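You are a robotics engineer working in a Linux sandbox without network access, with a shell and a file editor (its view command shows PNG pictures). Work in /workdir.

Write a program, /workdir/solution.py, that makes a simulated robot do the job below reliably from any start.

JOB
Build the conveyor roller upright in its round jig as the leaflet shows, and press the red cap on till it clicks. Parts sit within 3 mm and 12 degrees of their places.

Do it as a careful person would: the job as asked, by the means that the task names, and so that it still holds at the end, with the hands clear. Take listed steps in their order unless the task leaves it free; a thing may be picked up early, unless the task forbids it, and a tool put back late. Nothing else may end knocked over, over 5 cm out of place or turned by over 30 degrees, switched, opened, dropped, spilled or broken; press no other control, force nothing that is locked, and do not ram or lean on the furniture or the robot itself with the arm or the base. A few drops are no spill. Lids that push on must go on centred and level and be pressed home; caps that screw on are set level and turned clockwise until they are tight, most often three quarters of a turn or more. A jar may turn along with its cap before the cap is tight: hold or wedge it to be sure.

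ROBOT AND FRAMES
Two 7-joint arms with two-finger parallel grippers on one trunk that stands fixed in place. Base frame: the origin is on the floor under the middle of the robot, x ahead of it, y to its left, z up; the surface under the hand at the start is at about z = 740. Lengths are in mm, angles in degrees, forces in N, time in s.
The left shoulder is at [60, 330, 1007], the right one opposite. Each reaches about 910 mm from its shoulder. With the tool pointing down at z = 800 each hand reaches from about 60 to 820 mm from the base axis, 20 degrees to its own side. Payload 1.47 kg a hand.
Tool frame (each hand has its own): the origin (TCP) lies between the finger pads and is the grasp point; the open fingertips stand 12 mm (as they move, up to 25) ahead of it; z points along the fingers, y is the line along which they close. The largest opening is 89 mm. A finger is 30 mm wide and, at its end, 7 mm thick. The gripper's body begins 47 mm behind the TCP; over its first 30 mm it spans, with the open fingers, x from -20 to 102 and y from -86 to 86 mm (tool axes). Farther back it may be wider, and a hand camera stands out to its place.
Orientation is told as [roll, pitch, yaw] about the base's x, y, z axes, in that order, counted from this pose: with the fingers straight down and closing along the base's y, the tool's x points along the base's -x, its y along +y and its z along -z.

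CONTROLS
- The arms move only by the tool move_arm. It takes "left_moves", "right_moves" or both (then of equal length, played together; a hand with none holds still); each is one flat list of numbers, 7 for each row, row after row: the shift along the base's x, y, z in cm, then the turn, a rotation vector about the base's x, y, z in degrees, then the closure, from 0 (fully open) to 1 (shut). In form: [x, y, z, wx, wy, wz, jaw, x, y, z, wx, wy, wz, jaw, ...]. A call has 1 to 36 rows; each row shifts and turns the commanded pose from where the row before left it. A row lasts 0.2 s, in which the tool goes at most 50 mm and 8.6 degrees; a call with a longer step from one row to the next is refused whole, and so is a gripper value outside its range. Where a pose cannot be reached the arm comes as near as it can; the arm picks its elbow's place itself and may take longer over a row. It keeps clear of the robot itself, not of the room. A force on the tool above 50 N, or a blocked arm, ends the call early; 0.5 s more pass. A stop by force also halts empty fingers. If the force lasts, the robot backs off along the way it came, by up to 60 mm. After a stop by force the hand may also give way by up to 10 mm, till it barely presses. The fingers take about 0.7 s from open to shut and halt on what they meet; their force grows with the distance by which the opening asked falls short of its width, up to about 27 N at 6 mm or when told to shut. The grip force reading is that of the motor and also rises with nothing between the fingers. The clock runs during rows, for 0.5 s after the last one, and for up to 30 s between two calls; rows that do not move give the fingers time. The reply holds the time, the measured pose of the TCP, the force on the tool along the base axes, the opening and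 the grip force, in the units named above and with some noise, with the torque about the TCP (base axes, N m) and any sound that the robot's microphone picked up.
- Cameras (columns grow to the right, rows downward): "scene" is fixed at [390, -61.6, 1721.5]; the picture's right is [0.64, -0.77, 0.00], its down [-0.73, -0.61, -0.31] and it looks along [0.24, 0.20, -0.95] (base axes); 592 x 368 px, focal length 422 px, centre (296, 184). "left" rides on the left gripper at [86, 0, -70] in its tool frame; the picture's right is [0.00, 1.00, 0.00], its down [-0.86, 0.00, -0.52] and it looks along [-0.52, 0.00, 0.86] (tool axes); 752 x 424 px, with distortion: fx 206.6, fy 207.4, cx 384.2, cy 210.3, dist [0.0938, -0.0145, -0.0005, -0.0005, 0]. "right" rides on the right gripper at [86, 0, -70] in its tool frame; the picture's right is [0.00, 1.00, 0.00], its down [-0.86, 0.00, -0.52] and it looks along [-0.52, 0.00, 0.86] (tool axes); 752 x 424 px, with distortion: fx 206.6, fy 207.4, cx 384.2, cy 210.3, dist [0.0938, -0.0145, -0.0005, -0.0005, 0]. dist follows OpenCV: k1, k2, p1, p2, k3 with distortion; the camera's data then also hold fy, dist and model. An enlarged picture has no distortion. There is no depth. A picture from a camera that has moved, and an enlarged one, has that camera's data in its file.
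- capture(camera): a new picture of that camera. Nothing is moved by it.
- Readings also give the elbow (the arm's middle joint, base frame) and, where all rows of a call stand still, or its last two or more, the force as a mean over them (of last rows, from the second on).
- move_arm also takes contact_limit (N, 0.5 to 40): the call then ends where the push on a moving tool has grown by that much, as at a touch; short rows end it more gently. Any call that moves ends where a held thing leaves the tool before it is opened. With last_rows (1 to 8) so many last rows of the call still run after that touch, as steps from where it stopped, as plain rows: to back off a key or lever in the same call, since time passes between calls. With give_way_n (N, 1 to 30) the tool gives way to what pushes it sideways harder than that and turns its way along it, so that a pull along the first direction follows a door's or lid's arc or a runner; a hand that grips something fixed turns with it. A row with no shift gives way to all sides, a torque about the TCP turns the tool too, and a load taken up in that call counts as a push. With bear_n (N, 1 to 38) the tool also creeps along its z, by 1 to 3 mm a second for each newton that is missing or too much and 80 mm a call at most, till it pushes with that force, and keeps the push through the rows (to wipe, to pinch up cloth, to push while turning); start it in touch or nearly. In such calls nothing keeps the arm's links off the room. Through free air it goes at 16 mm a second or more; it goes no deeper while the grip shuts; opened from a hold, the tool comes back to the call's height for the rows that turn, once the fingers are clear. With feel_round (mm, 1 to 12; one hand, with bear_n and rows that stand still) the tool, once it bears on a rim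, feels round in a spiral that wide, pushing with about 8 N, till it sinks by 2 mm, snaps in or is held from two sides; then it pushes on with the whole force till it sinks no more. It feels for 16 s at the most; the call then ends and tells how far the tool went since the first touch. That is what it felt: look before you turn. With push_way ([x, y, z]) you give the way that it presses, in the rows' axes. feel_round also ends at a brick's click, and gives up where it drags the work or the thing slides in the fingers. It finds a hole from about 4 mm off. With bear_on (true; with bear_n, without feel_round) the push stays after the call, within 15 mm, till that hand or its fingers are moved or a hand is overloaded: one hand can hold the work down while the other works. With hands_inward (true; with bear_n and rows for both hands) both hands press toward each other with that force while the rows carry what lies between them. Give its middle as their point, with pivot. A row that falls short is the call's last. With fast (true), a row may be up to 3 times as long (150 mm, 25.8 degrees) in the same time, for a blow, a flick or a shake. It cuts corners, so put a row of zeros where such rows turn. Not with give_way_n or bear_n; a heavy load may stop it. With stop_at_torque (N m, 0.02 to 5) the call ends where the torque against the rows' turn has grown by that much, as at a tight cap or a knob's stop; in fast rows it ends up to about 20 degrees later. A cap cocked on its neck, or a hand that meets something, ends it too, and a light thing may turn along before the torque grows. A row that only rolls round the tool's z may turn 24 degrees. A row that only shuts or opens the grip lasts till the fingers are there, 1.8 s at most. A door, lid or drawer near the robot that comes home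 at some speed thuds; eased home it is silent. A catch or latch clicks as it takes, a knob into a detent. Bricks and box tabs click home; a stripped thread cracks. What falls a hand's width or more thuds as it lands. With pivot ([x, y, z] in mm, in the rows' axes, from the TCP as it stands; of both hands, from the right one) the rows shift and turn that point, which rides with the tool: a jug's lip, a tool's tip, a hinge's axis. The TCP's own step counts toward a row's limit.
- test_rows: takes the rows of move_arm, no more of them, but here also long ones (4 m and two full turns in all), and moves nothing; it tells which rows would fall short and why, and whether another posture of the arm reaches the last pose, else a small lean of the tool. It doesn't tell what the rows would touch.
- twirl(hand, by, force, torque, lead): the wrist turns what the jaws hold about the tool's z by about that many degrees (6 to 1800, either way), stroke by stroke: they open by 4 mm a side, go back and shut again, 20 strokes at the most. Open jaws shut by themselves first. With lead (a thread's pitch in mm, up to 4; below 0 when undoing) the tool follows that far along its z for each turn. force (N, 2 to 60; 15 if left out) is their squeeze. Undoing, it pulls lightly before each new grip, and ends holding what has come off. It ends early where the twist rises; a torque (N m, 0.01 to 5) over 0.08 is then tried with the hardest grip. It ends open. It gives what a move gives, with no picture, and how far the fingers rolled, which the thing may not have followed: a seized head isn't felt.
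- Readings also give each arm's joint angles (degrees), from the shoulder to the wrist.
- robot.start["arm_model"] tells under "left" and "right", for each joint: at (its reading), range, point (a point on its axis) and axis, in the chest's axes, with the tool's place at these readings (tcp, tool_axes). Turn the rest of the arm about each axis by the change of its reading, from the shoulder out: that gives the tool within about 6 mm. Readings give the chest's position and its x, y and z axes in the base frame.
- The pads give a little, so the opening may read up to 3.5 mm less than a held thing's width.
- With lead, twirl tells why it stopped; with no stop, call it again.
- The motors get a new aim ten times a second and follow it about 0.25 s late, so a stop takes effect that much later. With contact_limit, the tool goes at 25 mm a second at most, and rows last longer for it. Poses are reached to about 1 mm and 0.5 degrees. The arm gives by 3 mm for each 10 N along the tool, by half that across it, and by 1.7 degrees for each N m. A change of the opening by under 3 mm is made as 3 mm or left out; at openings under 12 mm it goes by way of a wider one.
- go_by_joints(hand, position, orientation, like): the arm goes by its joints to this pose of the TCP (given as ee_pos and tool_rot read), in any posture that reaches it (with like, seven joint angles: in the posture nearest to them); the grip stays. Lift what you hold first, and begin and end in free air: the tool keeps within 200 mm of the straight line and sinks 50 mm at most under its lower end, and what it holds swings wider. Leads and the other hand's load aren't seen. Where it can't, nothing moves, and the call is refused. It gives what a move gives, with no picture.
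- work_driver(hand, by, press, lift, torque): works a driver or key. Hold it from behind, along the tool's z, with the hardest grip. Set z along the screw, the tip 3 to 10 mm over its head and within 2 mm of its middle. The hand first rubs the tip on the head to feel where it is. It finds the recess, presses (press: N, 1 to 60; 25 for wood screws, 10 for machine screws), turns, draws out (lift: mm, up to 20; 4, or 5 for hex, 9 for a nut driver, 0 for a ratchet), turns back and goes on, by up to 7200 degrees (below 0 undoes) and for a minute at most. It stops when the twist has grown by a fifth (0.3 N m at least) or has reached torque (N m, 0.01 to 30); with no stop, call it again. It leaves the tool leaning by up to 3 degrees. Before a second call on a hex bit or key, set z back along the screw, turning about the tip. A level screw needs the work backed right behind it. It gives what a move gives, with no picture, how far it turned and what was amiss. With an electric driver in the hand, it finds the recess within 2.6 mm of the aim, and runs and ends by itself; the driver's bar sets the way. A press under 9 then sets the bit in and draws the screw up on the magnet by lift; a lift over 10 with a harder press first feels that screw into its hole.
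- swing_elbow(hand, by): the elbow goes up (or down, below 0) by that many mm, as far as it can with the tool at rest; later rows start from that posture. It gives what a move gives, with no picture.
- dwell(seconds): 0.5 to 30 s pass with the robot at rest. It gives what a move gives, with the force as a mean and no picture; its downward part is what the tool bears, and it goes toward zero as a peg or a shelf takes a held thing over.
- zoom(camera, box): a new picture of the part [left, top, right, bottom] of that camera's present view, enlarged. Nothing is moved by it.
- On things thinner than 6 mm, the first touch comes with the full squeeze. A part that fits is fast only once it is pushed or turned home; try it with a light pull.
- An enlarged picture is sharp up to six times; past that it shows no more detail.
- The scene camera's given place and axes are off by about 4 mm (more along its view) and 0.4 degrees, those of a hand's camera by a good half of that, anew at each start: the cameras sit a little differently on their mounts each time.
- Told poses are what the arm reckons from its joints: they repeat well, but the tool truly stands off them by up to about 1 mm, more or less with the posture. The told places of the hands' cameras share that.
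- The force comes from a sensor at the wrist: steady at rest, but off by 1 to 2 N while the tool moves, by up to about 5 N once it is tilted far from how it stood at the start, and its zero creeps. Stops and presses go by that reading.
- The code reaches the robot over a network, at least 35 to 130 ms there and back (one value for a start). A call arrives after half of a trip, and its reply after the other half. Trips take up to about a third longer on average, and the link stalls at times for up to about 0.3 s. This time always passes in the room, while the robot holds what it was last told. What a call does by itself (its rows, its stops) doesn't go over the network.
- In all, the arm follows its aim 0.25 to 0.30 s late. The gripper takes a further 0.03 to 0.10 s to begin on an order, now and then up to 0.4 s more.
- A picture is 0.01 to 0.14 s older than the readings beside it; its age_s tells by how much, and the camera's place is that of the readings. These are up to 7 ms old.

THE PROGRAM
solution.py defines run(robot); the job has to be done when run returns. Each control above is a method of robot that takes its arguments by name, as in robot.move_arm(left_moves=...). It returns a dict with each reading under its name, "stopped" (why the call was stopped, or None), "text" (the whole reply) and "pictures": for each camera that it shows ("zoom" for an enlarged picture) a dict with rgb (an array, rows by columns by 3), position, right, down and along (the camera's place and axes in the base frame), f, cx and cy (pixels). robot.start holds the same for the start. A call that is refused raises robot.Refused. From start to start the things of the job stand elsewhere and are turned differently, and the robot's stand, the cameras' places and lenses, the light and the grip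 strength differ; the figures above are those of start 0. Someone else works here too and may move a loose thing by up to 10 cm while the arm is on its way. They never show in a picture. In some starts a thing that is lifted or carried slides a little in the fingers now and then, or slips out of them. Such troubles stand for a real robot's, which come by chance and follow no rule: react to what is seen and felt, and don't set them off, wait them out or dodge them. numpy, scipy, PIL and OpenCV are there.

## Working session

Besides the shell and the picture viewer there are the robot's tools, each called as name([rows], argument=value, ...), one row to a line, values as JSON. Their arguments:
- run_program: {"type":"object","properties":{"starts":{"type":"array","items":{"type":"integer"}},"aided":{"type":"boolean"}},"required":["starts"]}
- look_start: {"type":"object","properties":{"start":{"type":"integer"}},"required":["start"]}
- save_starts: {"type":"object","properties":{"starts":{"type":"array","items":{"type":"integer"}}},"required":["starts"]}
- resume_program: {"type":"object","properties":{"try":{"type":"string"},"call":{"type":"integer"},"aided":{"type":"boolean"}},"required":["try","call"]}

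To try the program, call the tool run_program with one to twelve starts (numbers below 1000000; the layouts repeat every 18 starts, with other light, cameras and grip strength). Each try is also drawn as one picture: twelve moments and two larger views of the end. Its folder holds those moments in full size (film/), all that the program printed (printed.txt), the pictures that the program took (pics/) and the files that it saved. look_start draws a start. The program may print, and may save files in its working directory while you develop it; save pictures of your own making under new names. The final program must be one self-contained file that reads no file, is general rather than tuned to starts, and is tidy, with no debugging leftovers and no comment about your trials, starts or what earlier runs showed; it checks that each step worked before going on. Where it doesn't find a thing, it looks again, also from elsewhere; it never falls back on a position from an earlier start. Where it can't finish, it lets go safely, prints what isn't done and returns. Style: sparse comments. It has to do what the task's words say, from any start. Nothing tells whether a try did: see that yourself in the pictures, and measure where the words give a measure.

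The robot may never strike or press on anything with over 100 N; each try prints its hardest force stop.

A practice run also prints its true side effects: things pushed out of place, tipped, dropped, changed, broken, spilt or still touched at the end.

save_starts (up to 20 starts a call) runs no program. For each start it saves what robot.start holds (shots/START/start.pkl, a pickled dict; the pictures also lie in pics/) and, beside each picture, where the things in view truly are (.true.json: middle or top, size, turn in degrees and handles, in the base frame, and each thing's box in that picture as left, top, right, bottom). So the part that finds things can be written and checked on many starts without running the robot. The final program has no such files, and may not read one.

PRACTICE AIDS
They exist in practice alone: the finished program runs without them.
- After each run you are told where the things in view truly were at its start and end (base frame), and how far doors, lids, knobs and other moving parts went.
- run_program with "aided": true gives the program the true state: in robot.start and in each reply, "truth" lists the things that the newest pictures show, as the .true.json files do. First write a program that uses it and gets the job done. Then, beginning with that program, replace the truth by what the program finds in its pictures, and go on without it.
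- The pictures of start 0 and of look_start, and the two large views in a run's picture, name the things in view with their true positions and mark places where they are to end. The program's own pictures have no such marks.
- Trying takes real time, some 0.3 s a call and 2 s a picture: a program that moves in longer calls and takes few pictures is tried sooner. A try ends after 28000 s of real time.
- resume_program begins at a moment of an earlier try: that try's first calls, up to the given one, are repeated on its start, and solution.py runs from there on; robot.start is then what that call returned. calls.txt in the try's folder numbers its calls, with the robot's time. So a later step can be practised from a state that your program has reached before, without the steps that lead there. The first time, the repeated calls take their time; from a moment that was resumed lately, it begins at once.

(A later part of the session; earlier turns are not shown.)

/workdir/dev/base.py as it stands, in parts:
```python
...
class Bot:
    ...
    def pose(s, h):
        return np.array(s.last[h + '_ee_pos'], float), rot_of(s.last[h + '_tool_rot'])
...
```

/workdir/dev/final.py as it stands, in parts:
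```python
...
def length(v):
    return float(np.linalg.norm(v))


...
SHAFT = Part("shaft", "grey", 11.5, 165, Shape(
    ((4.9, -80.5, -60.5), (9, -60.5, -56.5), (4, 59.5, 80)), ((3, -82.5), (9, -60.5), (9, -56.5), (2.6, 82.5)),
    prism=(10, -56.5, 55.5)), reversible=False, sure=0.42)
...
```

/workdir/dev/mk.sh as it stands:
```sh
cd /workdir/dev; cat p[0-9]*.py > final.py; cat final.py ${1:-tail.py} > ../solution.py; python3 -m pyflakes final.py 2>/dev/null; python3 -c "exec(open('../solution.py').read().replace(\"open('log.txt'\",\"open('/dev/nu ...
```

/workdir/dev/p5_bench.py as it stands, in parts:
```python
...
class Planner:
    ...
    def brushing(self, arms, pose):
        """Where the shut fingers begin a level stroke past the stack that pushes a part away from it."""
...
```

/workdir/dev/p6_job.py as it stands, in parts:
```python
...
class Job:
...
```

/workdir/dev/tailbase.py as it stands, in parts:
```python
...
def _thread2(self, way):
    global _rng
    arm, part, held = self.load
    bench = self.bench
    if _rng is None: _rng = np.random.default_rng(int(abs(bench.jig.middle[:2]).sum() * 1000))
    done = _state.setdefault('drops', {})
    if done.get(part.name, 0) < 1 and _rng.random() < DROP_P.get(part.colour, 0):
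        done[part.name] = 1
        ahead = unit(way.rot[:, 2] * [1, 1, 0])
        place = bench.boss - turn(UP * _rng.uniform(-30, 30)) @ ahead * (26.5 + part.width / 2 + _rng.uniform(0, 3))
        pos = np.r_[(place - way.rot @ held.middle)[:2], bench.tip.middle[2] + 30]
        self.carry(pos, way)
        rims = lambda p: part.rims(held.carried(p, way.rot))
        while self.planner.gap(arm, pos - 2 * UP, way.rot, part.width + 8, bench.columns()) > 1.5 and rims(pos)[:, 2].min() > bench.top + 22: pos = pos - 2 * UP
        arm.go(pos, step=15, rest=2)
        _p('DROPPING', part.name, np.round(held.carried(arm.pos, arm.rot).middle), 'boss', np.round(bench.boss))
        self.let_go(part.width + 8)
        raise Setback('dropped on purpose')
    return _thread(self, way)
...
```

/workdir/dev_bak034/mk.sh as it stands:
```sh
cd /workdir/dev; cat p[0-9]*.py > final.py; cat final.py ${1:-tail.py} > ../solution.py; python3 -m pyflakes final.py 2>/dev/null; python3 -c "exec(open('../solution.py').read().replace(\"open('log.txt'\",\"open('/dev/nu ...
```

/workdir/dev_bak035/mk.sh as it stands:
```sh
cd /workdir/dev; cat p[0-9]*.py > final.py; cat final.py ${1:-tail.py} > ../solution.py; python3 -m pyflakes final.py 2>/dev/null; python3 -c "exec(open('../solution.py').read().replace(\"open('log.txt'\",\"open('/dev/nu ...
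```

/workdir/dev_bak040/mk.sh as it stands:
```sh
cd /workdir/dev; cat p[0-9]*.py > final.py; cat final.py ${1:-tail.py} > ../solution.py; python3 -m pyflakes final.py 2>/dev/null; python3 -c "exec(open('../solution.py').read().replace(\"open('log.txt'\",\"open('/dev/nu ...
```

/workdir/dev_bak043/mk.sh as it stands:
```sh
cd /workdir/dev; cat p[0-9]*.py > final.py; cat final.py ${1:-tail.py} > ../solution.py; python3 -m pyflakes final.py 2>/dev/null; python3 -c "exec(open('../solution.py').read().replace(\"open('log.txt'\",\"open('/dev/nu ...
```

```bash
cd /workdir/dev && cp tailbase.py tailbrush.py && sed -i 's/_rng.uniform(-30, 30)/_rng.uniform(-60, 60)/' tailbrush.py && cat >> tailbrush.py <<'E'
_plan = Planner.plan
def _plan2(self, arms, part, pose):
    if part is not SHAFT and self.bench.built and length((pose.middle - self.bench.boss)[:2]) < 58 and self.brushing(arms, pose): return None
    return _plan(self, arms, part, pose)
Planner.plan = _plan2
_brush = Job.brush
def _brush2(self, *a):
    _state['verbose'] = True
    try: return _brush(self, *a)
    finally: _state['verbose'] = False
Job.brush = _brush2
E
sh mk.sh tailbrush.py
```

```text
(no output)
```

run_program(starts=[46,47,48], aided=true)

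```text
start 46: the program ran to its end; ended at 731 s after 367 calls; force stops 0; side effects: none; picture: runs/045_start46/film.png
truly, at the start (base frame, mm): round roller jig middle [575.0, 197.0, 766.0], turned -14.0 degrees; six-sided roller shaft middle [600.0, -11.0, 767.0], turned -53.0 degrees; black conveyor wheel middle [542.0, 85.0, 753.0], turned -55.0 degrees; long white spacer middle [572.0, -138.0, 764.0], turned 59.0 degrees; black conveyor wheel middle [700.0, 68.0, 753.0], turned 169.0 degrees; short blue spacer middle [615.0, -230.0, 757.0], turned 146.0 degrees; black conveyor wheel middle [538.0, -4.0, 753.0], turned 104.0 degrees; orange drive gear middle [520.0, -196.0, 753.0], turned 148.0 degrees; yellow bearing bush middle [684.0, -303.0, 753.0], turned 126.0 degrees; red retaining cap middle [842.0, -85.0, 748.0], turned 96.0 degrees; roller kit board middle [675.0, -10.0, 754.0], turned -90.0 degrees; blue resist-coated plate middle [222.0, 610.0, 1052.0], turned -90.0 degrees; blue resist-coated plate middle [192.0, 610.0, 1052.0], turned -90.0 degrees; blue resist-coated plate middle [162.0, 610.0, 1052.0], turned -90.0 degrees; plate cassette middle [140.0, 610.0, 979.0], turned -90.0 degrees
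truly, at the end (base frame, mm): round roller jig middle [575.0, 197.0, 766.0], turned -14.0 degrees; six-sided roller shaft middle [575.0, 197.0, 847.0], turned 12.0 degrees; black conveyor wheel middle [575.0, 196.0, 798.0], turned 9.0 degrees; long white spacer middle [603.0, 207.0, 773.0], turned -133.0 degrees; black conveyor wheel middle [700.0, 68.0, 753.0], turned 169.0 degrees; short blue spacer middle [615.0, -230.0, 757.0], turned 146.0 degrees; black conveyor wheel middle [538.0, -4.0, 753.0], turned 104.0 degrees; orange drive gear middle [520.0, -196.0, 753.0], turned 148.0 degrees; yellow bearing bush middle [684.0, -303.0, 753.0], turned 126.0 degrees; red retaining cap middle [842.0, -85.0, 748.0], turned 96.0 degrees; plate cassette middle [140.0, 610.0, 979.0], turned -90.0 degrees
Setback: dropped on purpose.
Setback: the white spacer cannot be held the right way.
Setback: the white spacer is not where it was seen.
Setback: the white spacer is not where it was seen.
Setback: the white spacer is not where it was seen.
Setback: the white spacer is not where it was seen.
Setback: the white spacer is not where it was seen.
Setback: the white spacer is not where it was seen.
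Setback: the white spacer is not where it was seen.
Setback: the white spacer is not where it was seen.
Not done: white spacer, black wheel, blue spacer, black wheel, orange gear, yellow bush, red cap.

start 47: the program ran to its end; ended at 1281 s after 686 calls; force stops 0; side effects: none; picture: runs/045_start47/film.png
truly, at the start (base frame, mm): round roller jig middle [706.0, -92.0, 766.0], turned 31.0 degrees; six-sided roller shaft middle [600.0, -11.0, 767.0], turned -102.0 degrees; black conveyor wheel middle [649.0, 156.0, 753.0], turned -16.0 degrees; long white spacer middle [591.0, -240.0, 764.0], turned -157.0 degrees; black conveyor wheel middle [685.0, 303.0, 753.0], turned 78.0 degrees; short blue spacer middle [820.0, -33.0, 757.0], turned 94.0 degrees; black conveyor wheel middle [730.0, 74.0, 753.0], turned -49.0 degrees; orange drive gear middle [762.0, -284.0, 754.0], turned 147.0 degrees; yellow bearing bush middle [550.0, -288.0, 753.0], turned -164.0 degrees; red retaining cap middle [634.0, -202.0, 753.0], turned 105.0 degrees; roller kit board middle [675.0, -10.0, 754.0], turned -90.0 degrees
truly, at the end (base frame, mm): round roller jig middle [706.0, -92.0, 766.0], turned 31.0 degrees; six-sided roller shaft middle [706.0, -92.0, 847.0], turned -11.0 degrees; black conveyor wheel middle [706.0, -92.0, 848.0], turned -70.0 degrees; long white spacer middle [706.0, -93.0, 823.0], turned 152.0 degrees; black conveyor wheel middle [706.0, -92.0, 884.0], turned -13.0 degrees; short blue spacer middle [706.0, -92.0, 866.0], turned 97.0 degrees; black conveyor wheel middle [707.0, -92.0, 798.0], turned -70.0 degrees; orange drive gear middle [706.0, -92.0, 899.0], turned 166.0 degrees; yellow bearing bush middle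 [707.0, -92.0, 914.0], turned -64.0 degrees; red retaining cap middle [706.0, -92.0, 929.0], turned -14.0 degrees
Setback: dropped on purpose.
Setback: dropped on purpose.
Setback: the blue spacer cannot be held the right way.
Setback: dropped on purpose.
Setback: dropped on purpose.

start 48: the program ran to its end; ended at 1379 s after 778 calls; force stops 0; side effects: none; picture: runs/045_start48/film.png
truly, at the start (base frame, mm): round roller jig middle [676.0, -54.0, 766.0], turned -90.0 degrees; six-sided roller shaft middle [600.0, 39.0, 767.0], turned -80.0 degrees; black conveyor wheel middle [593.0, 238.0, 753.0], turned 93.0 degrees; long white spacer middle [537.0, 119.0, 764.0], turned -14.0 degrees; black conveyor wheel middle [522.0, 197.0, 752.0], turned -97.0 degrees; short blue spacer middle [713.0, -264.0, 757.0], turned 25.0 degrees; black conveyor wheel middle [519.0, 55.0, 752.0], turned 149.0 degrees; orange drive gear middle [521.0, -113.0, 753.0], turned 161.0 degrees; yellow bearing bush middle [666.0, 126.0, 753.0], turned -59.0 degrees; red retaining cap middle [727.0, -179.0, 753.0], turned -73.0 degrees; roller kit board middle [675.0, 40.0, 754.0], turned -90.0 degrees
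truly, at the end (base frame, mm): round roller jig middle [676.0, -54.0, 766.0], turned -90.0 degrees; six-sided roller shaft middle [676.0, -54.0, 847.0], turned -11.0 degrees; black conveyor wheel middle [677.0, -54.0, 884.0], turned 109.0 degrees; long white spacer middle [677.0, -54.0, 823.0], turned 45.0 degrees; black conveyor wheel middle [676.0, -54.0, 848.0], turned -75.0 degrees; short blue spacer middle [677.0, -54.0, 866.0], turned -56.0 degrees; black conveyor wheel middle [676.0, -54.0, 798.0], turned 112.0 degrees; orange drive gear middle [676.0, -54.0, 899.0], turned 51.0 degrees; yellow bearing bush middle [677.0, -54.0, 914.0], turned -7.0 degrees; red retaining cap middle [676.0, -54.0, 929.0], turned 85.0 degrees; plate cassette middle [140.0, 660.0, 979.0], turned -90.0 degrees
Setback: dropped on purpose.
Setback: dropped on purpose.
Setback: dropped on purpose.
Setback: the left hand was stopped: stopped in row 7 (left hand): the held thing left the tool; the commanded pose is now the measured one.
Setback: dropped on purpose.
```

```bash
cd /workdir; grep -c BUG runs/045_start*/log.txt; for s in 46 47 48; do echo "== $s"; awk '/DROPPING/{f=1} f' runs/045_start$s/log.txt | grep "DROPPING\|!!\|locate ->\|  pick \(white\|blue\|yellow\|red\|orange\)\|put_aside$\|brush Reach" | grep -v "locate -> Pose(\[[0-9.]*, [-0-9.]*, 75[23]\.[0-9]\] tilt 0.0" | cut -c1-150 | head -34; done; grep -n -A14 "brush Reach" runs/045_start46/log.txt | cut -c1-170 | head -32
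```

```text
runs/045_start46/log.txt:0
runs/045_start47/log.txt:0
runs/045_start48/log.txt:0
== 46
 228.7  308   DROPPING white spacer [547. 221. 930.] boss [577. 197. 787.]
 229.8  308  add !! Setback('dropped on purpose') 
 259.6  339    locate -> Pose([547.4, 219.3, 782.0] tilt 0.0@-67 spin 60.0 m 0.81) 
 259.6  342    brush Reach(left [504.0, 196.0, 790.0] az 323 lean 62 cost -27)
 288.2  385    locate -> Pose([590.4, 227.9, 773.5] tilt 90.0@9 spin 39.2 m 0.40) 
 288.2  386    brush Reach(left [555.0, 260.0, 794.0] az 67 lean -20 cost 10)
 319.9  421    locate -> Pose([596.7, 224.2, 773.5] tilt 90.0@-173 spin 37.3 m 0.49) 
 319.9  423    brush Reach(left [569.0, 263.0, 794.0] az 55 lean -20 cost -5)
 349.8  458    locate -> Pose([597.6, 224.8, 773.5] tilt 90.0@-171 spin 38.6 m 0.49) 
 349.8  460    brush Reach(left [570.0, 263.0, 794.0] az 54 lean -20 cost -12)
 374.4  479  add !! Setback('the white spacer cannot be held the right way') 
 401.9  524    locate -> Pose([600.5, 219.2, 773.5] tilt 90.0@174 spin 24.0 m 0.46) 
 401.9  526    brush Reach(left [581.0, 263.0, 794.0] az 44 lean -20 cost -17)
 434.2  557    locate !! Setback('the white spacer is not where it was seen') 
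 467.7  598    locate !! Setback('the white spacer is not where it was seen') 
 496.5  638    locate !! Setback('the white spacer is not where it was seen') 
 531.2  676    locate !! Setback('the white spacer is not where it was seen') 
 564.7  717    locate !! Setback('the white spacer is not where it was seen') 
 599.9  764    locate !! Setback('the white spacer is not where it was seen') 
 630.9  807    locate -> Pose([602.8, 213.1, 773.5] tilt 90.0@157 spin 6.5 m 0.39) 
 630.9  809    brush Reach(left [595.0, 261.0, 794.0] az 33 lean -20 cost -13)
 663.1  849    locate -> Pose([604.8, 210.1, 773.5] tilt 90.0@-31 spin 58.8 m 0.44) 
 663.1  851    brush Reach(left [602.0, 259.0, 794.0] az 26 lean -20 cost -1)
 695.2  883    locate !! Setback('the white spacer is not where it was seen') 
 726.0  918    locate !! Setback('the white spacer is not where it was seen') 
== 47
 234.5  311   DROPPING white spacer [686. -63. 930.] boss [707. -93. 787.]
 235.8  313  add !! Setback('dropped on purpose') 
 275.3  357    locate -> Pose([689.2, -63.3, 782.2] tilt 0.0@-2 spin 0.0 m 0.86) 
 275.3  359    brush Reach(left [717.0, -22.0, 791.0] az 301 lean 62 cost -6)
 305.0  396    locate -> Pose([556.7, -104.2, 755.7] tilt 90.0@-77 spin 12.7 m 0.59) 
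 313.4  400   pick white spacer Pose([556.7, -104.2, 755.7] tilt 90.0@-77 spin 12.7 m 0.59) Reach(right [556.0, -100.0, 776.0] az 103 lean -22 cost 61
 442.8  567    locate -> Pose([820.4, -32.3, 757.3] tilt 0.0@86 spin 0.0 m 0.76) 
 442.8  567   pick blue spacer Pose([820.4, -32.3, 757.3] tilt 0.0@86 spin 0.0 m 0.76) Reach(right [814.0, -30.0, 776.0] az 340 lean 47 cost 57)
 468.2  599   DROPPING blue spacer [681. -65. 860.] boss [707. -93. 787.]
 469.4  600  add !! Setback('dropped on purpose') 
 503.7  636    locate -> Pose([680.4, -67.9, 775.3] tilt 0.0@150 spin 0.0 m 0.85) 
 503.7  638    brush Reach(left [697.0, -22.0, 791.0] az 317 lean 62 cost 31)
 532.2  673    locate -> Pose([671.1, -107.2, 773.8] tilt 90.0@84 spin 53.6 m 0.47) 
 532.2  676    brush Reach(right [670.0, -156.0, 787.0] az 21 lean 74 cost 13)
 569.7  718    locate -> Pose([677.1, -73.7, 773.8] tilt 90.0@-105 spin 44.9 m 0.48) 
 569.7  720    brush Reach(right [690.0, -28.0, 794.0] az 147 lean -20 cost 53)
 607.1  771    locate -> Pose([644.8, -96.7, 755.8] tilt 90.0@129 spin 39.4 m 0.59) 
 615.7  777   pick blue spacer Pose([644.8, -96.7, 755.8] tilt 90.0@129 spin 39.4 m 0.59) Reach(right [633.0, -106.0, 778.0] az 39 lean 62 cost 147)
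 632.0  795   put_aside
 647.6  818  add !! Setback('the blue spacer cannot be held the right way') 
 676.0  854    locate -> Pose([695.9, 26.1, 755.8] tilt 90.0@90 spin 59.5 m 0.62) 
 684.9  861   pick blue spacer Pose([695.9, 26.1, 755.8] tilt 90.0@90 spin 59.5 m 0.62) Reach(left [696.0, 30.0, 776.0] az 90 lean -22 cost 94)
 798.2 1012    locate -> Pose([762.1, -283.5, 754.3] tilt 0.0@-16 spin 27.5 m 0.75) 
 801.4 1015   pick orange gear Pose([762.1, -283.5, 754.3] tilt 0.0@-16 spin 27.5 m 0.75) Reach(right [756.0, -280.0, 775.0] az 330 lean 47 cost 11)
 854.9 1098   pick yellow bush Pose([550.4, -287.9, 753.3] tilt 0.0@72 spin 0.0 m 0.88) Reach(right [543.0, -285.0, 776.0] az 340 lean 47 cost 7)
 878.6 1130   DROPPING yellow bush [667. -88. 892.] boss [707. -93. 787.]
 879.8 1132  add !! Setback('dropped on purpose') 
 916.3 1171    locate -> Pose([666.8, -93.4, 771.3] tilt 0.0@-167 spin 0.0 m 0.87) 
 916.3 1173    brush Reach(right [652.0, -48.0, 791.0] az 0 lean 62 cost -23)
 951.1 1219    locate -> Pose([634.8, -106.9, 757.3] tilt 90.0@148 spin 57.7 m 0.52) 
 960.0 1226   pick yellow bush Pose([634.8, -106.9, 757.3] tilt 90.0@148 spin 57.7 m 0.52) Reach(right [626.0, -101.0, 773.0] az 148 lean -4 cost 190)
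1016.4 1318   pick red cap Pose([634.1, -201.7, 753.2] tilt 0.0@-115 spin 60.0 m 0.93) Reach(right [627.0, -200.0, 775.0] az 350 lean 47 cost 12)
1042.1 1357   DROPPING red cap [694. -59. 916.] boss [707. -93. 787.]
1043.3 1358  add !! Setback('dropped on purpose') 
== 48
 294.9  378   DROPPING white spacer [654. -26. 929.] boss [678. -54. 787.]
 296.1  380  add !! Setback('dropped on purpose') 
 332.6  421    locate -> Pose([655.1, -27.1, 782.4] tilt 0.0@61 spin 0.0 m 0.78) 
 332.6  423    brush Reach(left [676.0, 17.0, 791.0] az 310 lean 62 cost -13)
 361.2  459    locate -> Pose([544.3, -88.2, 755.9] tilt 90.0@-66 spin 24.0 m 0.53) 
 369.9  464   pick white spacer Pose([544.3, -88.2, 755.9] tilt 90.0@-66 spin 24.0 m 0.53) Reach(right [541.0, -90.0, 776.0] az 24 lean 25 cost 153)
 387.1  487   put_aside
 413.5  537    locate -> Pose([744.1, 76.3, 755.9] tilt 90.0@121 spin 30.6 m 0.70) 
 420.6  541   pick white spacer Pose([744.1, 76.3, 755.9] tilt 90.0@121 spin 30.6 m 0.70) Reach(left [742.0, 80.0, 777.0] az 301 lean 25 cost 96)
 438.1  559   put_aside
 456.0  584    locate -> Pose([744.9, 78.3, 755.7] tilt 90.0@-60 spin 30.1 m 0.65) 
 456.0  585   pick white spacer Pose([744.9, 78.3, 755.7] tilt 90.0@-60 spin 30.1 m 0.65) Reach(left [743.0, 82.0, 776.0] az 120 lean -22 cost 116)
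 515.6  665    locate -> Pose([523.2, 197.3, 750.6] tilt 17.3@-180 spin 27.3 m 0.69) 
 536.9  688   put_aside
 622.0  804    locate -> Pose([713.5, -264.6, 757.0] tilt 0.0@58 spin 0.0 m 0.82) 
 622.0  804   pick blue spacer Pose([713.5, -264.6, 757.0] tilt 0.0@58 spin 0.0 m 0.82) Reach(right [707.0, -262.0, 775.0] az 340 lean 47 cost 10)
 646.7  834   DROPPING blue spacer [639. -48. 854.] boss [678. -54. 787.]
 647.9  835  add !! Setback('dropped on purpose') 
 684.6  877    locate -> Pose([639.9, -48.9, 775.2] tilt 0.0@-162 spin 0.0 m 0.80) 
 684.6  879    brush Reach(left [617.0, -91.0, 791.0] az 352 lean 62 cost -22)
 714.2  915    locate -> Pose([632.6, 43.6, 755.7] tilt 90.0@9 spin 38.5 m 0.56) 
 719.7  918   pick blue spacer Pose([632.6, 43.6, 755.7] tilt 90.0@9 spin 38.5 m 0.56) Reach(left [639.0, 45.0, 773.0] az 9 lean -4 cost 57)
 837.6 1073    locate -> Pose([520.2, -113.8, 749.9] tilt 20.9@-180 spin 46.8 m 0.70) 
 844.6 1079   pick orange gear Pose([520.2, -113.8, 749.9] tilt 20.9@-180 spin 46.8 m 0.70) Reach(right [511.0, -114.0, 768.0] az 360 lean 62 cost 13)
 860.1 1096   put_aside
 885.7 1132    locate -> Pose([748.7, 50.4, 754.1] tilt 0.0@68 spin 46.0 m 0.73) 
 887.7 1134   pick orange gear Pose([748.7, 50.4, 754.1] tilt 0.0@68 spin 46.0 m 0.73) Reach(right [742.0, 52.0, 775.0] az 350 lean 47 cost 25)
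 912.5 1172   DROPPING orange gear [635. -33. 875.] boss [678. -54. 787.]
 913.8 1176  add !! Setback('dropped on purpose') 
 944.8 1210    locate -> Pose([594.7, -14.4, 754.6] tilt 36.3@-90 spin 22.9 m 0.64) 
 953.0 1215   pick orange gear Pose([594.7, -14.4, 754.6] tilt 36.3@-90 spin 22.9 m 0.64) Reach(left [595.0, -13.0, 773.0] az 270 lean 5 cost 76)
 968.6 1234   put_aside
 989.6 1258    locate -> Pose([747.5, 50.9, 754.3] tilt 0.0@177 spin 7.3 m 0.72) 
 989.6 1258   pick orange gear Pose([747.5, 50.9, 754.3] tilt 0.0@177 spin 7.3 m 0.72) Reach(left [743.0, 56.0, 775.0] az 310 lean 47 cost 27)
99: 259.6  342    brush Reach(left [504.0, 196.0, 790.0] az 323 lean 62 cost -27)
100- 259.6  342     come_over left [504.0, 195.8, 790.5] R [3.7, 42.0, -6.0, 150.2, -37.0, -74.0, -4.5]
101- 264.1  345         #157 left [504.3, 196.6, 1012.1] F [-0.4, 0.5, -0.5] w 88.8 None
102- 265.7  347        #158 left [504.4, 196.2, 1011.9] F [-0.66, 0.82, -0.46] w 0.0 None
103- 268.4  350        #159 left [503.8, 195.8, 839.5] F [-0.21, 0.85, -0.43] w 0.0 None
104- 272.4  353        #160 left [503.9, 195.9, 790.6] F [0.2, 0.7, -0.5] w 0.0 None
105- 279.1  365        #161 left [559.6, 267.1, 790.5] F [-0.4, 0.9, -0.6] w 0.0 None
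106- 280.4  366        #162 left [559.7, 267.4, 840.5] F [0.0, 0.8, -0.6] w 0.0 None
107- 282.2  367        #163 left [559.4, 267.4, 1012.5] F [-0.4, 0.9, -0.6] w 0.0 None
108- 282.2  367   approach white spacer Pose([547.4, 219.3, 782.0] tilt 0.0@-67 spin 60.0 m 0.81)
109- 282.2  368    come_over left [547.4, 219.3, 982.0] R [10.5, -12.6, 7.5, 151.2, 25.3, -6.1, -20.5]
110- 288.2  385    locate -> Pose([590.4, 227.9, 773.5] tilt 90.0@9 spin 39.2 m 0.40) 
111- 288.2  385   approach -> [Pose([590.4, 227.9, 773.5] tilt 90.0@9 spin 39.2 m 0.40), None] 
112- 288.2  385   make_room white spacer Pose([590.4, 227.9, 773.5] tilt 90.0@9 spin 39.2 m 0.40)
113: 288.2  386    brush Reach(left [555.0, 260.0, 794.0] az 67 lean -20 cost 10)
114- 288.2  386     come_over left [555.2, 260.2, 793.7] R [3.9, 25.4, -2.9, 113.6, 25.6, 51.7, 50.5]
115- 299.6  392         #168 left [555.2, 260.3, 1011.9] F [0.0, 0.5, -0.1] w 88.8 None
116- 301.1  393        #169 left [555.2, 259.9, 1012.0] F [-0.23, 0.27, -0.11] w 0.0 None
117- 303.9  396        #170 left [555.2, 260.4, 843.5] F [0.03, 0.27, -0.11] w 0.0 None
118- 307.8  398        #171 left [554.8, 260.4, 794.4] F [-0.1, 0.6, -0.1] w 0.0 None
119- 310.4  401        #172 left [576.8, 251.4, 794.8] F [0.0, 0.4, -0.2] w 0.0 stopped in row 10 (left hand): the force on the tool changed by as muc
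120- 312.5  402        #173 left [577.0, 249.9, 844.6] F [-0.2, 0.6, -0.1] w 0.0 None
121- 314.2  404        #174 left [577.1, 250.9, 1011.7] F [0.4, 0.7, -0.8] w 0.0 None
122- 314.2  404   approach white spacer Pose([590.4, 227.9, 773.5] tilt 90.0@9 spin 39.2 m 0.40)
123- 314.2  405    come_over left [590.4, 227.9, 973.5] R [10.6, -4.1, 1.7, 144.9, 7.1, -7.9, -6.0]
124- 319.9  421    locate -> Pose([596.7, 224.2, 773.5] tilt 90.0@-173 spin 37.3 m 0.49) 
125- 319.9  422   approach -> [Pose([596.7, 224.2, 773.5] tilt 90.0@-173 spin 37.3 m 0.49), None] 
126- 319.9  422   make_room white spacer Pose([596.7, 224.2, 773.5] tilt 90.0@-173 spin 37.3 m 0.49)
127: 319.9  423    brush Reach(left [569.0, 263.0, 794.0] az 55 lean -20 cost -5)
128- 319.9  423     come_over left [569.2, 263.3, 793.7] R [3.5, 29.7, -2.7, 106.0, 21.2, 57.7, 42.4]
129- 330.8  428         #179 left [569.3, 263.5, 1011.8] F [0.6, 0.9, 0.0] w 88.8 None
130- 332.3  429        #180 left [569.3, 263.5, 1011.9] F [0.43, 0.9, -0.16] w 0.0 None
```

```bash
cd /workdir && sh dev/mk.sh tail.py && cp dev/final.py solution.py && python3 -m pyflakes solution.py; awk 'length>120{print FILENAME": "FNR}' solution.py; grep -n "open(\|pickle\|truth\|_p(" solution.py; wc -l solution.py; diff dev_bak043/final.py solution.py | grep -c '^[<>]'
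```

```text
2073 solution.py
94
python3.13: No module named pyflakes
```

run_program(starts=[1008,1009,1010,1011,1012,1013,1014,1015,1016])

```text
start 1008: the program ran to its end; ended at 637 s after 370 calls; force stops 0; side effects: none; picture: runs/046_start1008/film.png
truly, at the start (base frame, mm): round roller jig middle [709.0, 32.0, 766.0], turned -38.0 degrees; six-sided roller shaft middle [600.0, -11.0, 767.0], turned -100.0 degrees; black conveyor wheel middle [588.0, 185.0, 753.0], turned 178.0 degrees; long white spacer middle [561.0, 131.0, 764.0], turned -30.0 degrees; black conveyor wheel middle [668.0, 326.0, 753.0], turned -9.0 degrees; short blue spacer middle [560.0, -2.0, 757.0], turned -66.0 degrees; black conveyor wheel middle [724.0, 240.0, 753.0], turned -76.0 degrees; orange drive gear middle [698.0, -197.0, 754.0], turned -39.0 degrees; yellow bearing bush middle [643.0, -101.0, 753.0], turned 134.0 degrees; red retaining cap middle [541.0, -271.0, 753.0], turned -119.0 degrees; blue resist-coated plate middle [192.0, 610.0, 1052.0], turned -90.0 degrees
truly, at the end (base frame, mm): round roller jig middle [709.0, 32.0, 766.0], turned -38.0 degrees; six-sided roller shaft middle [709.0, 32.0, 847.0], turned -1.0 degrees; black conveyor wheel middle [709.0, 32.0, 798.0], turned -120.0 degrees; long white spacer middle [710.0, 32.0, 823.0], turned -50.0 degrees; black conveyor wheel middle [709.0, 31.0, 884.0], turned -60.0 degrees; short blue spacer middle [709.0, 32.0, 866.0], turned -75.0 degrees; black conveyor wheel middle [709.0, 32.0, 848.0], turned -120.0 degrees; orange drive gear middle [709.0, 32.0, 899.0], turned -1.0 degrees; yellow bearing bush middle [710.0, 32.0, 914.0], turned 144.0 degrees; red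 retaining cap middle [709.0, 32.0, 929.0], turned -99.0 degrees; plate cassette middle [140.0, 610.0, 979.0], turned -90.0 degrees

start 1009: the program ran to its end; ended at 702 s after 405 calls; force stops 0; side effects: none; picture: runs/046_start1009/film.png
truly, at the start (base frame, mm): round roller jig middle [639.0, -45.0, 766.0], turned 152.0 degrees; six-sided roller shaft middle [550.0, -11.0, 767.0], turned -91.0 degrees; black conveyor wheel middle [550.0, 131.0, 753.0], turned -56.0 degrees; long white spacer middle [669.0, 67.0, 764.0], turned -69.0 degrees; black conveyor wheel middle [754.0, -117.0, 753.0], turned 164.0 degrees; short blue spacer middle [462.0, -164.0, 751.0], turned 98.0 degrees; black conveyor wheel middle [583.0, 238.0, 753.0], turned 104.0 degrees; orange drive gear middle [573.0, -178.0, 754.0], turned 97.0 degrees; yellow bearing bush middle [469.0, -238.0, 751.0], turned -107.0 degrees; red retaining cap middle [477.0, 49.0, 753.0], turned 65.0 degrees; roller kit board middle [625.0, -10.0, 754.0], turned -90.0 degrees
truly, at the end (base frame, mm): round roller jig middle [639.0, -45.0, 766.0], turned 152.0 degrees; six-sided roller shaft middle [639.0, -45.0, 847.0], turned -12.0 degrees; black conveyor wheel middle [639.0, -45.0, 848.0], turned -72.0 degrees; long white spacer middle [640.0, -45.0, 823.0], turned -69.0 degrees; black conveyor wheel middle [639.0, -45.0, 798.0], turned 107.0 degrees; short blue spacer middle [639.0, -46.0, 866.0], turned 102.0 degrees; black conveyor wheel middle [640.0, -45.0, 884.0], turned 107.0 degrees; orange drive gear middle [640.0, -45.0, 899.0], turned 109.0 degrees; yellow bearing bush middle [639.0, -45.0, 914.0], turned -96.0 degrees; red retaining cap middle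 [639.0, -45.0, 929.0], turned 45.0 degrees

start 1010: the program ran to its end; ended at 671 s after 394 calls; force stops 0; side effects: none; picture: runs/046_start1010/film.png
truly, at the start (base frame, mm): round roller jig middle [679.0, 67.0, 766.0], turned 150.0 degrees; six-sided roller shaft middle [550.0, -11.0, 767.0], turned -107.0 degrees; black conveyor wheel middle [634.0, 265.0, 753.0], turned 154.0 degrees; long white spacer middle [706.0, -176.0, 764.0], turned -70.0 degrees; black conveyor wheel middle [548.0, 245.0, 753.0], turned 122.0 degrees; short blue spacer middle [736.0, -221.0, 757.0], turned -56.0 degrees; black conveyor wheel middle [494.0, 65.0, 753.0], turned 15.0 degrees; orange drive gear middle [464.0, -11.0, 751.0], turned -11.0 degrees; yellow bearing bush middle [670.0, -112.0, 753.0], turned -38.0 degrees; red retaining cap middle [718.0, -128.0, 753.0], turned -153.0 degrees; roller kit board middle [625.0, -10.0, 754.0], turned -90.0 degrees
truly, at the end (base frame, mm): round roller jig middle [679.0, 67.0, 766.0], turned 150.0 degrees; six-sided roller shaft middle [679.0, 67.0, 847.0], turned -2.0 degrees; black conveyor wheel middle [679.0, 66.0, 848.0], turned 118.0 degrees; long white spacer middle [679.0, 67.0, 823.0], turned -60.0 degrees; black conveyor wheel middle [679.0, 66.0, 884.0], turned 118.0 degrees; short blue spacer middle [680.0, 67.0, 866.0], turned -36.0 degrees; black conveyor wheel middle [680.0, 67.0, 798.0], turned -1.0 degrees; orange drive gear middle [679.0, 67.0, 899.0], turned -1.0 degrees; yellow bearing bush middle [680.0, 67.0, 914.0], turned -27.0 degrees; red retaining cap middle [679.0, 67.0, 929.0], turned -177.0 degrees; plate cassette middle [90.0, 610.0, 979.0], turned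 -90.0 degrees

start 1011: the program ran to its end; ended at 646 s after 372 calls; force stops 0; side effects: none; picture: runs/046_start1011/film.png
truly, at the start (base frame, mm): round roller jig middle [698.0, 46.0, 766.0], turned -179.0 degrees; six-sided roller shaft middle [600.0, -11.0, 767.0], turned -94.0 degrees; black conveyor wheel middle [654.0, 166.0, 753.0], turned 178.0 degrees; long white spacer middle [701.0, -33.0, 764.0], turned 54.0 degrees; black conveyor wheel middle [564.0, 247.0, 753.0], turned -144.0 degrees; short blue spacer middle [792.0, -255.0, 757.0], turned 101.0 degrees; black conveyor wheel middle [687.0, 290.0, 753.0], turned 142.0 degrees; orange drive gear middle [570.0, -207.0, 754.0], turned -12.0 degrees; yellow bearing bush middle [577.0, -309.0, 753.0], turned 37.0 degrees; red retaining cap middle [781.0, -130.0, 753.0], turned 57.0 degrees; blue resist-coated plate middle [222.0, 610.0, 1052.0], turned -90.0 degrees; blue resist-coated plate middle [192.0, 610.0, 1052.0], turned -90.0 degrees; roller kit board middle [675.0, -10.0, 754.0], turned -90.0 degrees; blue resist-coated plate middle [162.0, 610.0, 1052.0], turned -90.0 degrees; plate cassette middle [140.0, 610.0, 979.0], turned -90.0 degrees
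truly, at the end (base frame, mm): round roller jig middle [698.0, 46.0, 766.0], turned -179.0 degrees; six-sided roller shaft middle [698.0, 46.0, 847.0], turned 1.0 degrees; black conveyor wheel middle [698.0, 46.0, 798.0], turned -179.0 degrees; long white spacer middle [698.0, 47.0, 823.0], turned -5.0 degrees; black conveyor wheel middle [698.0, 47.0, 848.0], turned -118.0 degrees; short blue spacer middle [699.0, 46.0, 866.0], turned 122.0 degrees; black conveyor wheel middle [698.0, 47.0, 884.0], turned 120.0 degrees; orange drive gear middle [698.0, 46.0, 899.0], turned 7.0 degrees; yellow bearing bush middle [699.0, 46.0, 914.0], turned 58.0 degrees; red retaining cap middle [698.0, 46.0, 929.0], turned 71.0 degrees; blue resist-coated plate middle [222.0, 610.0, 1052.0], turned -90.0 degrees; blue resist-coated plate middle [192.0, 610.0, 1052.0], turned -90.0 degrees; plate cassette middle [140.0, 610.0, 979.0], turned -90.0 degrees

start 1012: the program ran to its end; ended at 793 s after 453 calls; force stops 0; side effects: none; picture: runs/046_start1012/film.png
truly, at the start (base frame, mm): round roller jig middle [649.0, -244.0, 766.0], turned -118.0 degrees; six-sided roller shaft middle [650.0, 39.0, 767.0], turned -35.0 degrees; black conveyor wheel middle [579.0, 78.0, 753.0], turned -10.0 degrees; long white spacer middle [795.0, -255.0, 764.0], turned 76.0 degrees; black conveyor wheel middle [740.0, 222.0, 753.0], turned -56.0 degrees; short blue spacer middle [598.0, -20.0, 757.0], turned -30.0 degrees; black conveyor wheel middle [567.0, 198.0, 751.0], turned 160.0 degrees; orange drive gear middle [599.0, -120.0, 754.0], turned 80.0 degrees; yellow bearing bush middle [842.0, -195.0, 753.0], turned -17.0 degrees; red retaining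 cap middle [718.0, 71.0, 753.0], turned 30.0 degrees; roller kit board middle [725.0, 40.0, 754.0], turned -90.0 degrees
truly, at the end (base frame, mm): round roller jig middle [649.0, -244.0, 766.0], turned -118.0 degrees; six-sided roller shaft middle [649.0, -244.0, 847.0], turned -69.0 degrees; black conveyor wheel middle [649.0, -244.0, 798.0], turned -6.0 degrees; long white spacer middle [649.0, -244.0, 823.0], turned 26.0 degrees; black conveyor wheel middle [649.0, -244.0, 884.0], turned -130.0 degrees; short blue spacer middle [649.0, -243.0, 866.0], turned -63.0 degrees; black conveyor wheel middle [649.0, -244.0, 848.0], turned 49.0 degrees; orange drive gear middle [649.0, -244.0, 899.0], turned 54.0 degrees; yellow bearing bush middle [649.0, -244.0, 914.0], turned -2.0 degrees; red retaining cap middle [649.0, -244.0, 929.0], turned 10.0 degrees; blue resist-coated plate middle [272.0, 660.0, 1052.0], turned -90.0 degrees; blue resist-coated plate middle [242.0, 660.0, 1052.0], turned -90.0 degrees; plate cassette middle [190.0, 660.0, 979.0], turned -90.0 degrees
Setback: the right hand was stopped: stopped in row 5 (right hand): the held thing left the tool; the commanded pose is now the measured one.
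Setback: the right hand was stopped: stopped in row 7 (right hand): the held thing left the tool; the commanded pose is now the measured one.

start 1013: the program ran to its end; ended at 691 s after 401 calls; force stops 0; side effects: none; picture: runs/046_start1013/film.png
truly, at the start (base frame, mm): round roller jig middle [650.0, 49.0, 766.0], turned 96.0 degrees; six-sided roller shaft middle [550.0, -11.0, 767.0], turned -95.0 degrees; black conveyor wheel middle [487.0, 180.0, 753.0], turned 52.0 degrees; long white spacer middle [512.0, -106.0, 764.0], turned -169.0 degrees; black conveyor wheel middle [614.0, 185.0, 753.0], turned -13.0 degrees; short blue spacer middle [714.0, -145.0, 757.0], turned 63.0 degrees; black conveyor wheel middle [621.0, 276.0, 753.0], turned 139.0 degrees; orange drive gear middle [607.0, -299.0, 754.0], turned 164.0 degrees; yellow bearing bush middle [746.0, -43.0, 753.0], turned -58.0 degrees; red retaining cap middle [549.0, -216.0, 753.0], turned 50.0 degrees; blue resist-coated plate middle [172.0, 610.0, 1052.0], turned -90.0 degrees; roller kit board middle [625.0, -10.0, 754.0], turned -90.0 degrees; plate cassette middle [90.0, 610.0, 979.0], turned -90.0 degrees
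truly, at the end (base frame, mm): round roller jig middle [650.0, 49.0, 766.0], turned 96.0 degrees; six-sided roller shaft middle [650.0, 49.0, 847.0], turned 3.0 degrees; black conveyor wheel middle [650.0, 50.0, 848.0], turned 62.0 degrees; long white spacer middle [650.0, 50.0, 823.0], turned -149.0 degrees; black conveyor wheel middle [650.0, 49.0, 798.0], turned 5.0 degrees; short blue spacer middle [650.0, 49.0, 866.0], turned 75.0 degrees; black conveyor wheel middle [650.0, 49.0, 884.0], turned 122.0 degrees; orange drive gear middle [650.0, 49.0, 899.0], turned -178.0 degrees; yellow bearing bush middle [650.0, 49.0, 914.0], turned -56.0 degrees; red retaining cap middle [650.0, 49.0, 929.0], turned 62.0 degrees; plate cassette middle [90.0, 610.0, 979.0], turned -90.0 degrees
Setback: the orange gear is not in its place.
Setback: the orange gear is not where it was seen.

start 1014: the program ran to its end; ended at 681 s after 410 calls; force stops 0; side effects: none; picture: runs/046_start1014/film.png
truly, at the start (base frame, mm): round roller jig middle [664.0, 53.0, 766.0], turned -66.0 degrees; six-sided roller shaft middle [550.0, -11.0, 767.0], turned -100.0 degrees; black conveyor wheel middle [673.0, 177.0, 753.0], turned -7.0 degrees; long white spacer middle [718.0, -93.0, 764.0], turned 88.0 degrees; black conveyor wheel middle [550.0, 259.0, 753.0], turned 7.0 degrees; short blue spacer middle [639.0, -179.0, 757.0], turned 113.0 degrees; black conveyor wheel middle [493.0, -44.0, 753.0], turned -140.0 degrees; orange drive gear middle [478.0, -228.0, 754.0], turned 116.0 degrees; yellow bearing bush middle [495.0, -168.0, 753.0], turned 83.0 degrees; red retaining cap middle [577.0, -223.0, 753.0], turned 162.0 degrees; roller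 kit board middle [625.0, -10.0, 754.0], turned -90.0 degrees
truly, at the end (base frame, mm): round roller jig middle [664.0, 53.0, 766.0], turned -66.0 degrees; six-sided roller shaft middle [664.0, 53.0, 847.0], turned 0.0 degrees; black conveyor wheel middle [664.0, 53.0, 798.0], turned -1.0 degrees; long white spacer middle [664.0, 53.0, 823.0], turned 97.0 degrees; black conveyor wheel middle [664.0, 53.0, 884.0], turned 0.0 degrees; short blue spacer middle [664.0, 53.0, 866.0], turned 123.0 degrees; black conveyor wheel middle [664.0, 53.0, 848.0], turned -120.0 degrees; orange drive gear middle [664.0, 53.0, 899.0], turned 177.0 degrees; yellow bearing bush middle [664.0, 53.0, 914.0], turned 93.0 degrees; red retaining cap middle [664.0, 53.0, 929.0], turned 173.0 degrees
Setback: the white spacer is not in its place.

start 1015: the program ran to its end; ended at 635 s after 383 calls; force stops 0; side effects: none; picture: runs/046_start1015/film.png
truly, at the start (base frame, mm): round roller jig middle [678.0, -71.0, 766.0], turned 178.0 degrees; six-sided roller shaft middle [600.0, -11.0, 767.0], turned -87.0 degrees; black conveyor wheel middle [626.0, 310.0, 753.0], turned -121.0 degrees; long white spacer middle [794.0, -201.0, 764.0], turned -176.0 degrees; black conveyor wheel middle [732.0, 109.0, 753.0], turned -54.0 degrees; short blue spacer middle [790.0, -79.0, 757.0], turned 140.0 degrees; black conveyor wheel middle [559.0, 229.0, 753.0], turned 25.0 degrees; orange drive gear middle [778.0, -260.0, 754.0], turned 156.0 degrees; yellow bearing bush middle [559.0, -76.0, 753.0], turned -57.0 degrees; red retaining cap middle [754.0, -94.0, 753.0], turned 179.0 degrees; roller kit board middle [675.0, -10.0, 754.0], turned -90.0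 degrees
truly, at the end (base frame, mm): round roller jig middle [678.0, -71.0, 766.0], turned 178.0 degrees; six-sided roller shaft middle [678.0, -71.0, 847.0], turned -11.0 degrees; black conveyor wheel middle [679.0, -71.0, 884.0], turned -131.0 degrees; long white spacer middle [679.0, -71.0, 823.0], turned 134.0 degrees; black conveyor wheel middle [678.0, -71.0, 798.0], turned -73.0 degrees; short blue spacer middle [679.0, -71.0, 866.0], turned 66.0 degrees; black conveyor wheel middle [679.0, -71.0, 848.0], turned -11.0 degrees; orange drive gear middle [679.0, -71.0, 899.0], turned 169.0 degrees; yellow bearing bush middle [679.0, -71.0, 914.0], turned -70.0 degrees; red retaining cap middle [678.0, -71.0, 929.0], turned 90.0 degrees; plate cassette middle [140.0, 610.0, 979.0], turned -90.0 degrees

start 1016: the program ran to its end; ended at 652 s after 379 calls; force stops 0; side effects: none; picture: runs/046_start1016/film.png
truly, at the start (base frame, mm): round roller jig middle [794.0, -88.0, 766.0], turned 85.0 degrees; six-sided roller shaft middle [600.0, -10.0, 767.0], turned -135.0 degrees; black conveyor wheel middle [592.0, 216.0, 753.0], turned -113.0 degrees; long white spacer middle [741.0, -270.0, 764.0], turned 9.0 degrees; black conveyor wheel middle [678.0, 108.0, 753.0], turned 77.0 degrees; short blue spacer middle [542.0, 61.0, 757.0], turned 145.0 degrees; black conveyor wheel middle [680.0, 270.0, 753.0], turned -23.0 degrees; orange drive gear middle [516.0, -172.0, 751.0], turned -63.0 degrees; yellow bearing bush middle [606.0, -138.0, 753.0], turned 43.0 degrees; red retaining cap middle [705.0, -211.0, 753.0], turned -64.0 degrees; roller kit board middle [675.0, -10.0, 754.0], turned -90.0 degrees
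truly, at the end (base frame, mm): round roller jig middle [794.0, -88.0, 766.0], turned 85.0 degrees; six-sided roller shaft middle [794.0, -88.0, 847.0], turned -4.0 degrees; black conveyor wheel middle [795.0, -88.0, 848.0], turned 175.0 degrees; long white spacer middle [794.0, -88.0, 823.0], turned 11.0 degrees; black conveyor wheel middle [794.0, -88.0, 798.0], turned 53.0 degrees; short blue spacer middle [795.0, -88.0, 866.0], turned 125.0 degrees; black conveyor wheel middle [795.0, -88.0, 884.0], turned -64.0 degrees; orange drive gear middle [794.0, -88.0, 899.0], turned -71.0 degrees; yellow bearing bush middle [795.0, -88.0, 914.0], turned 42.0 degrees; red retaining cap middle [794.0, -88.0, 929.0], turned -54.0 degrees
```

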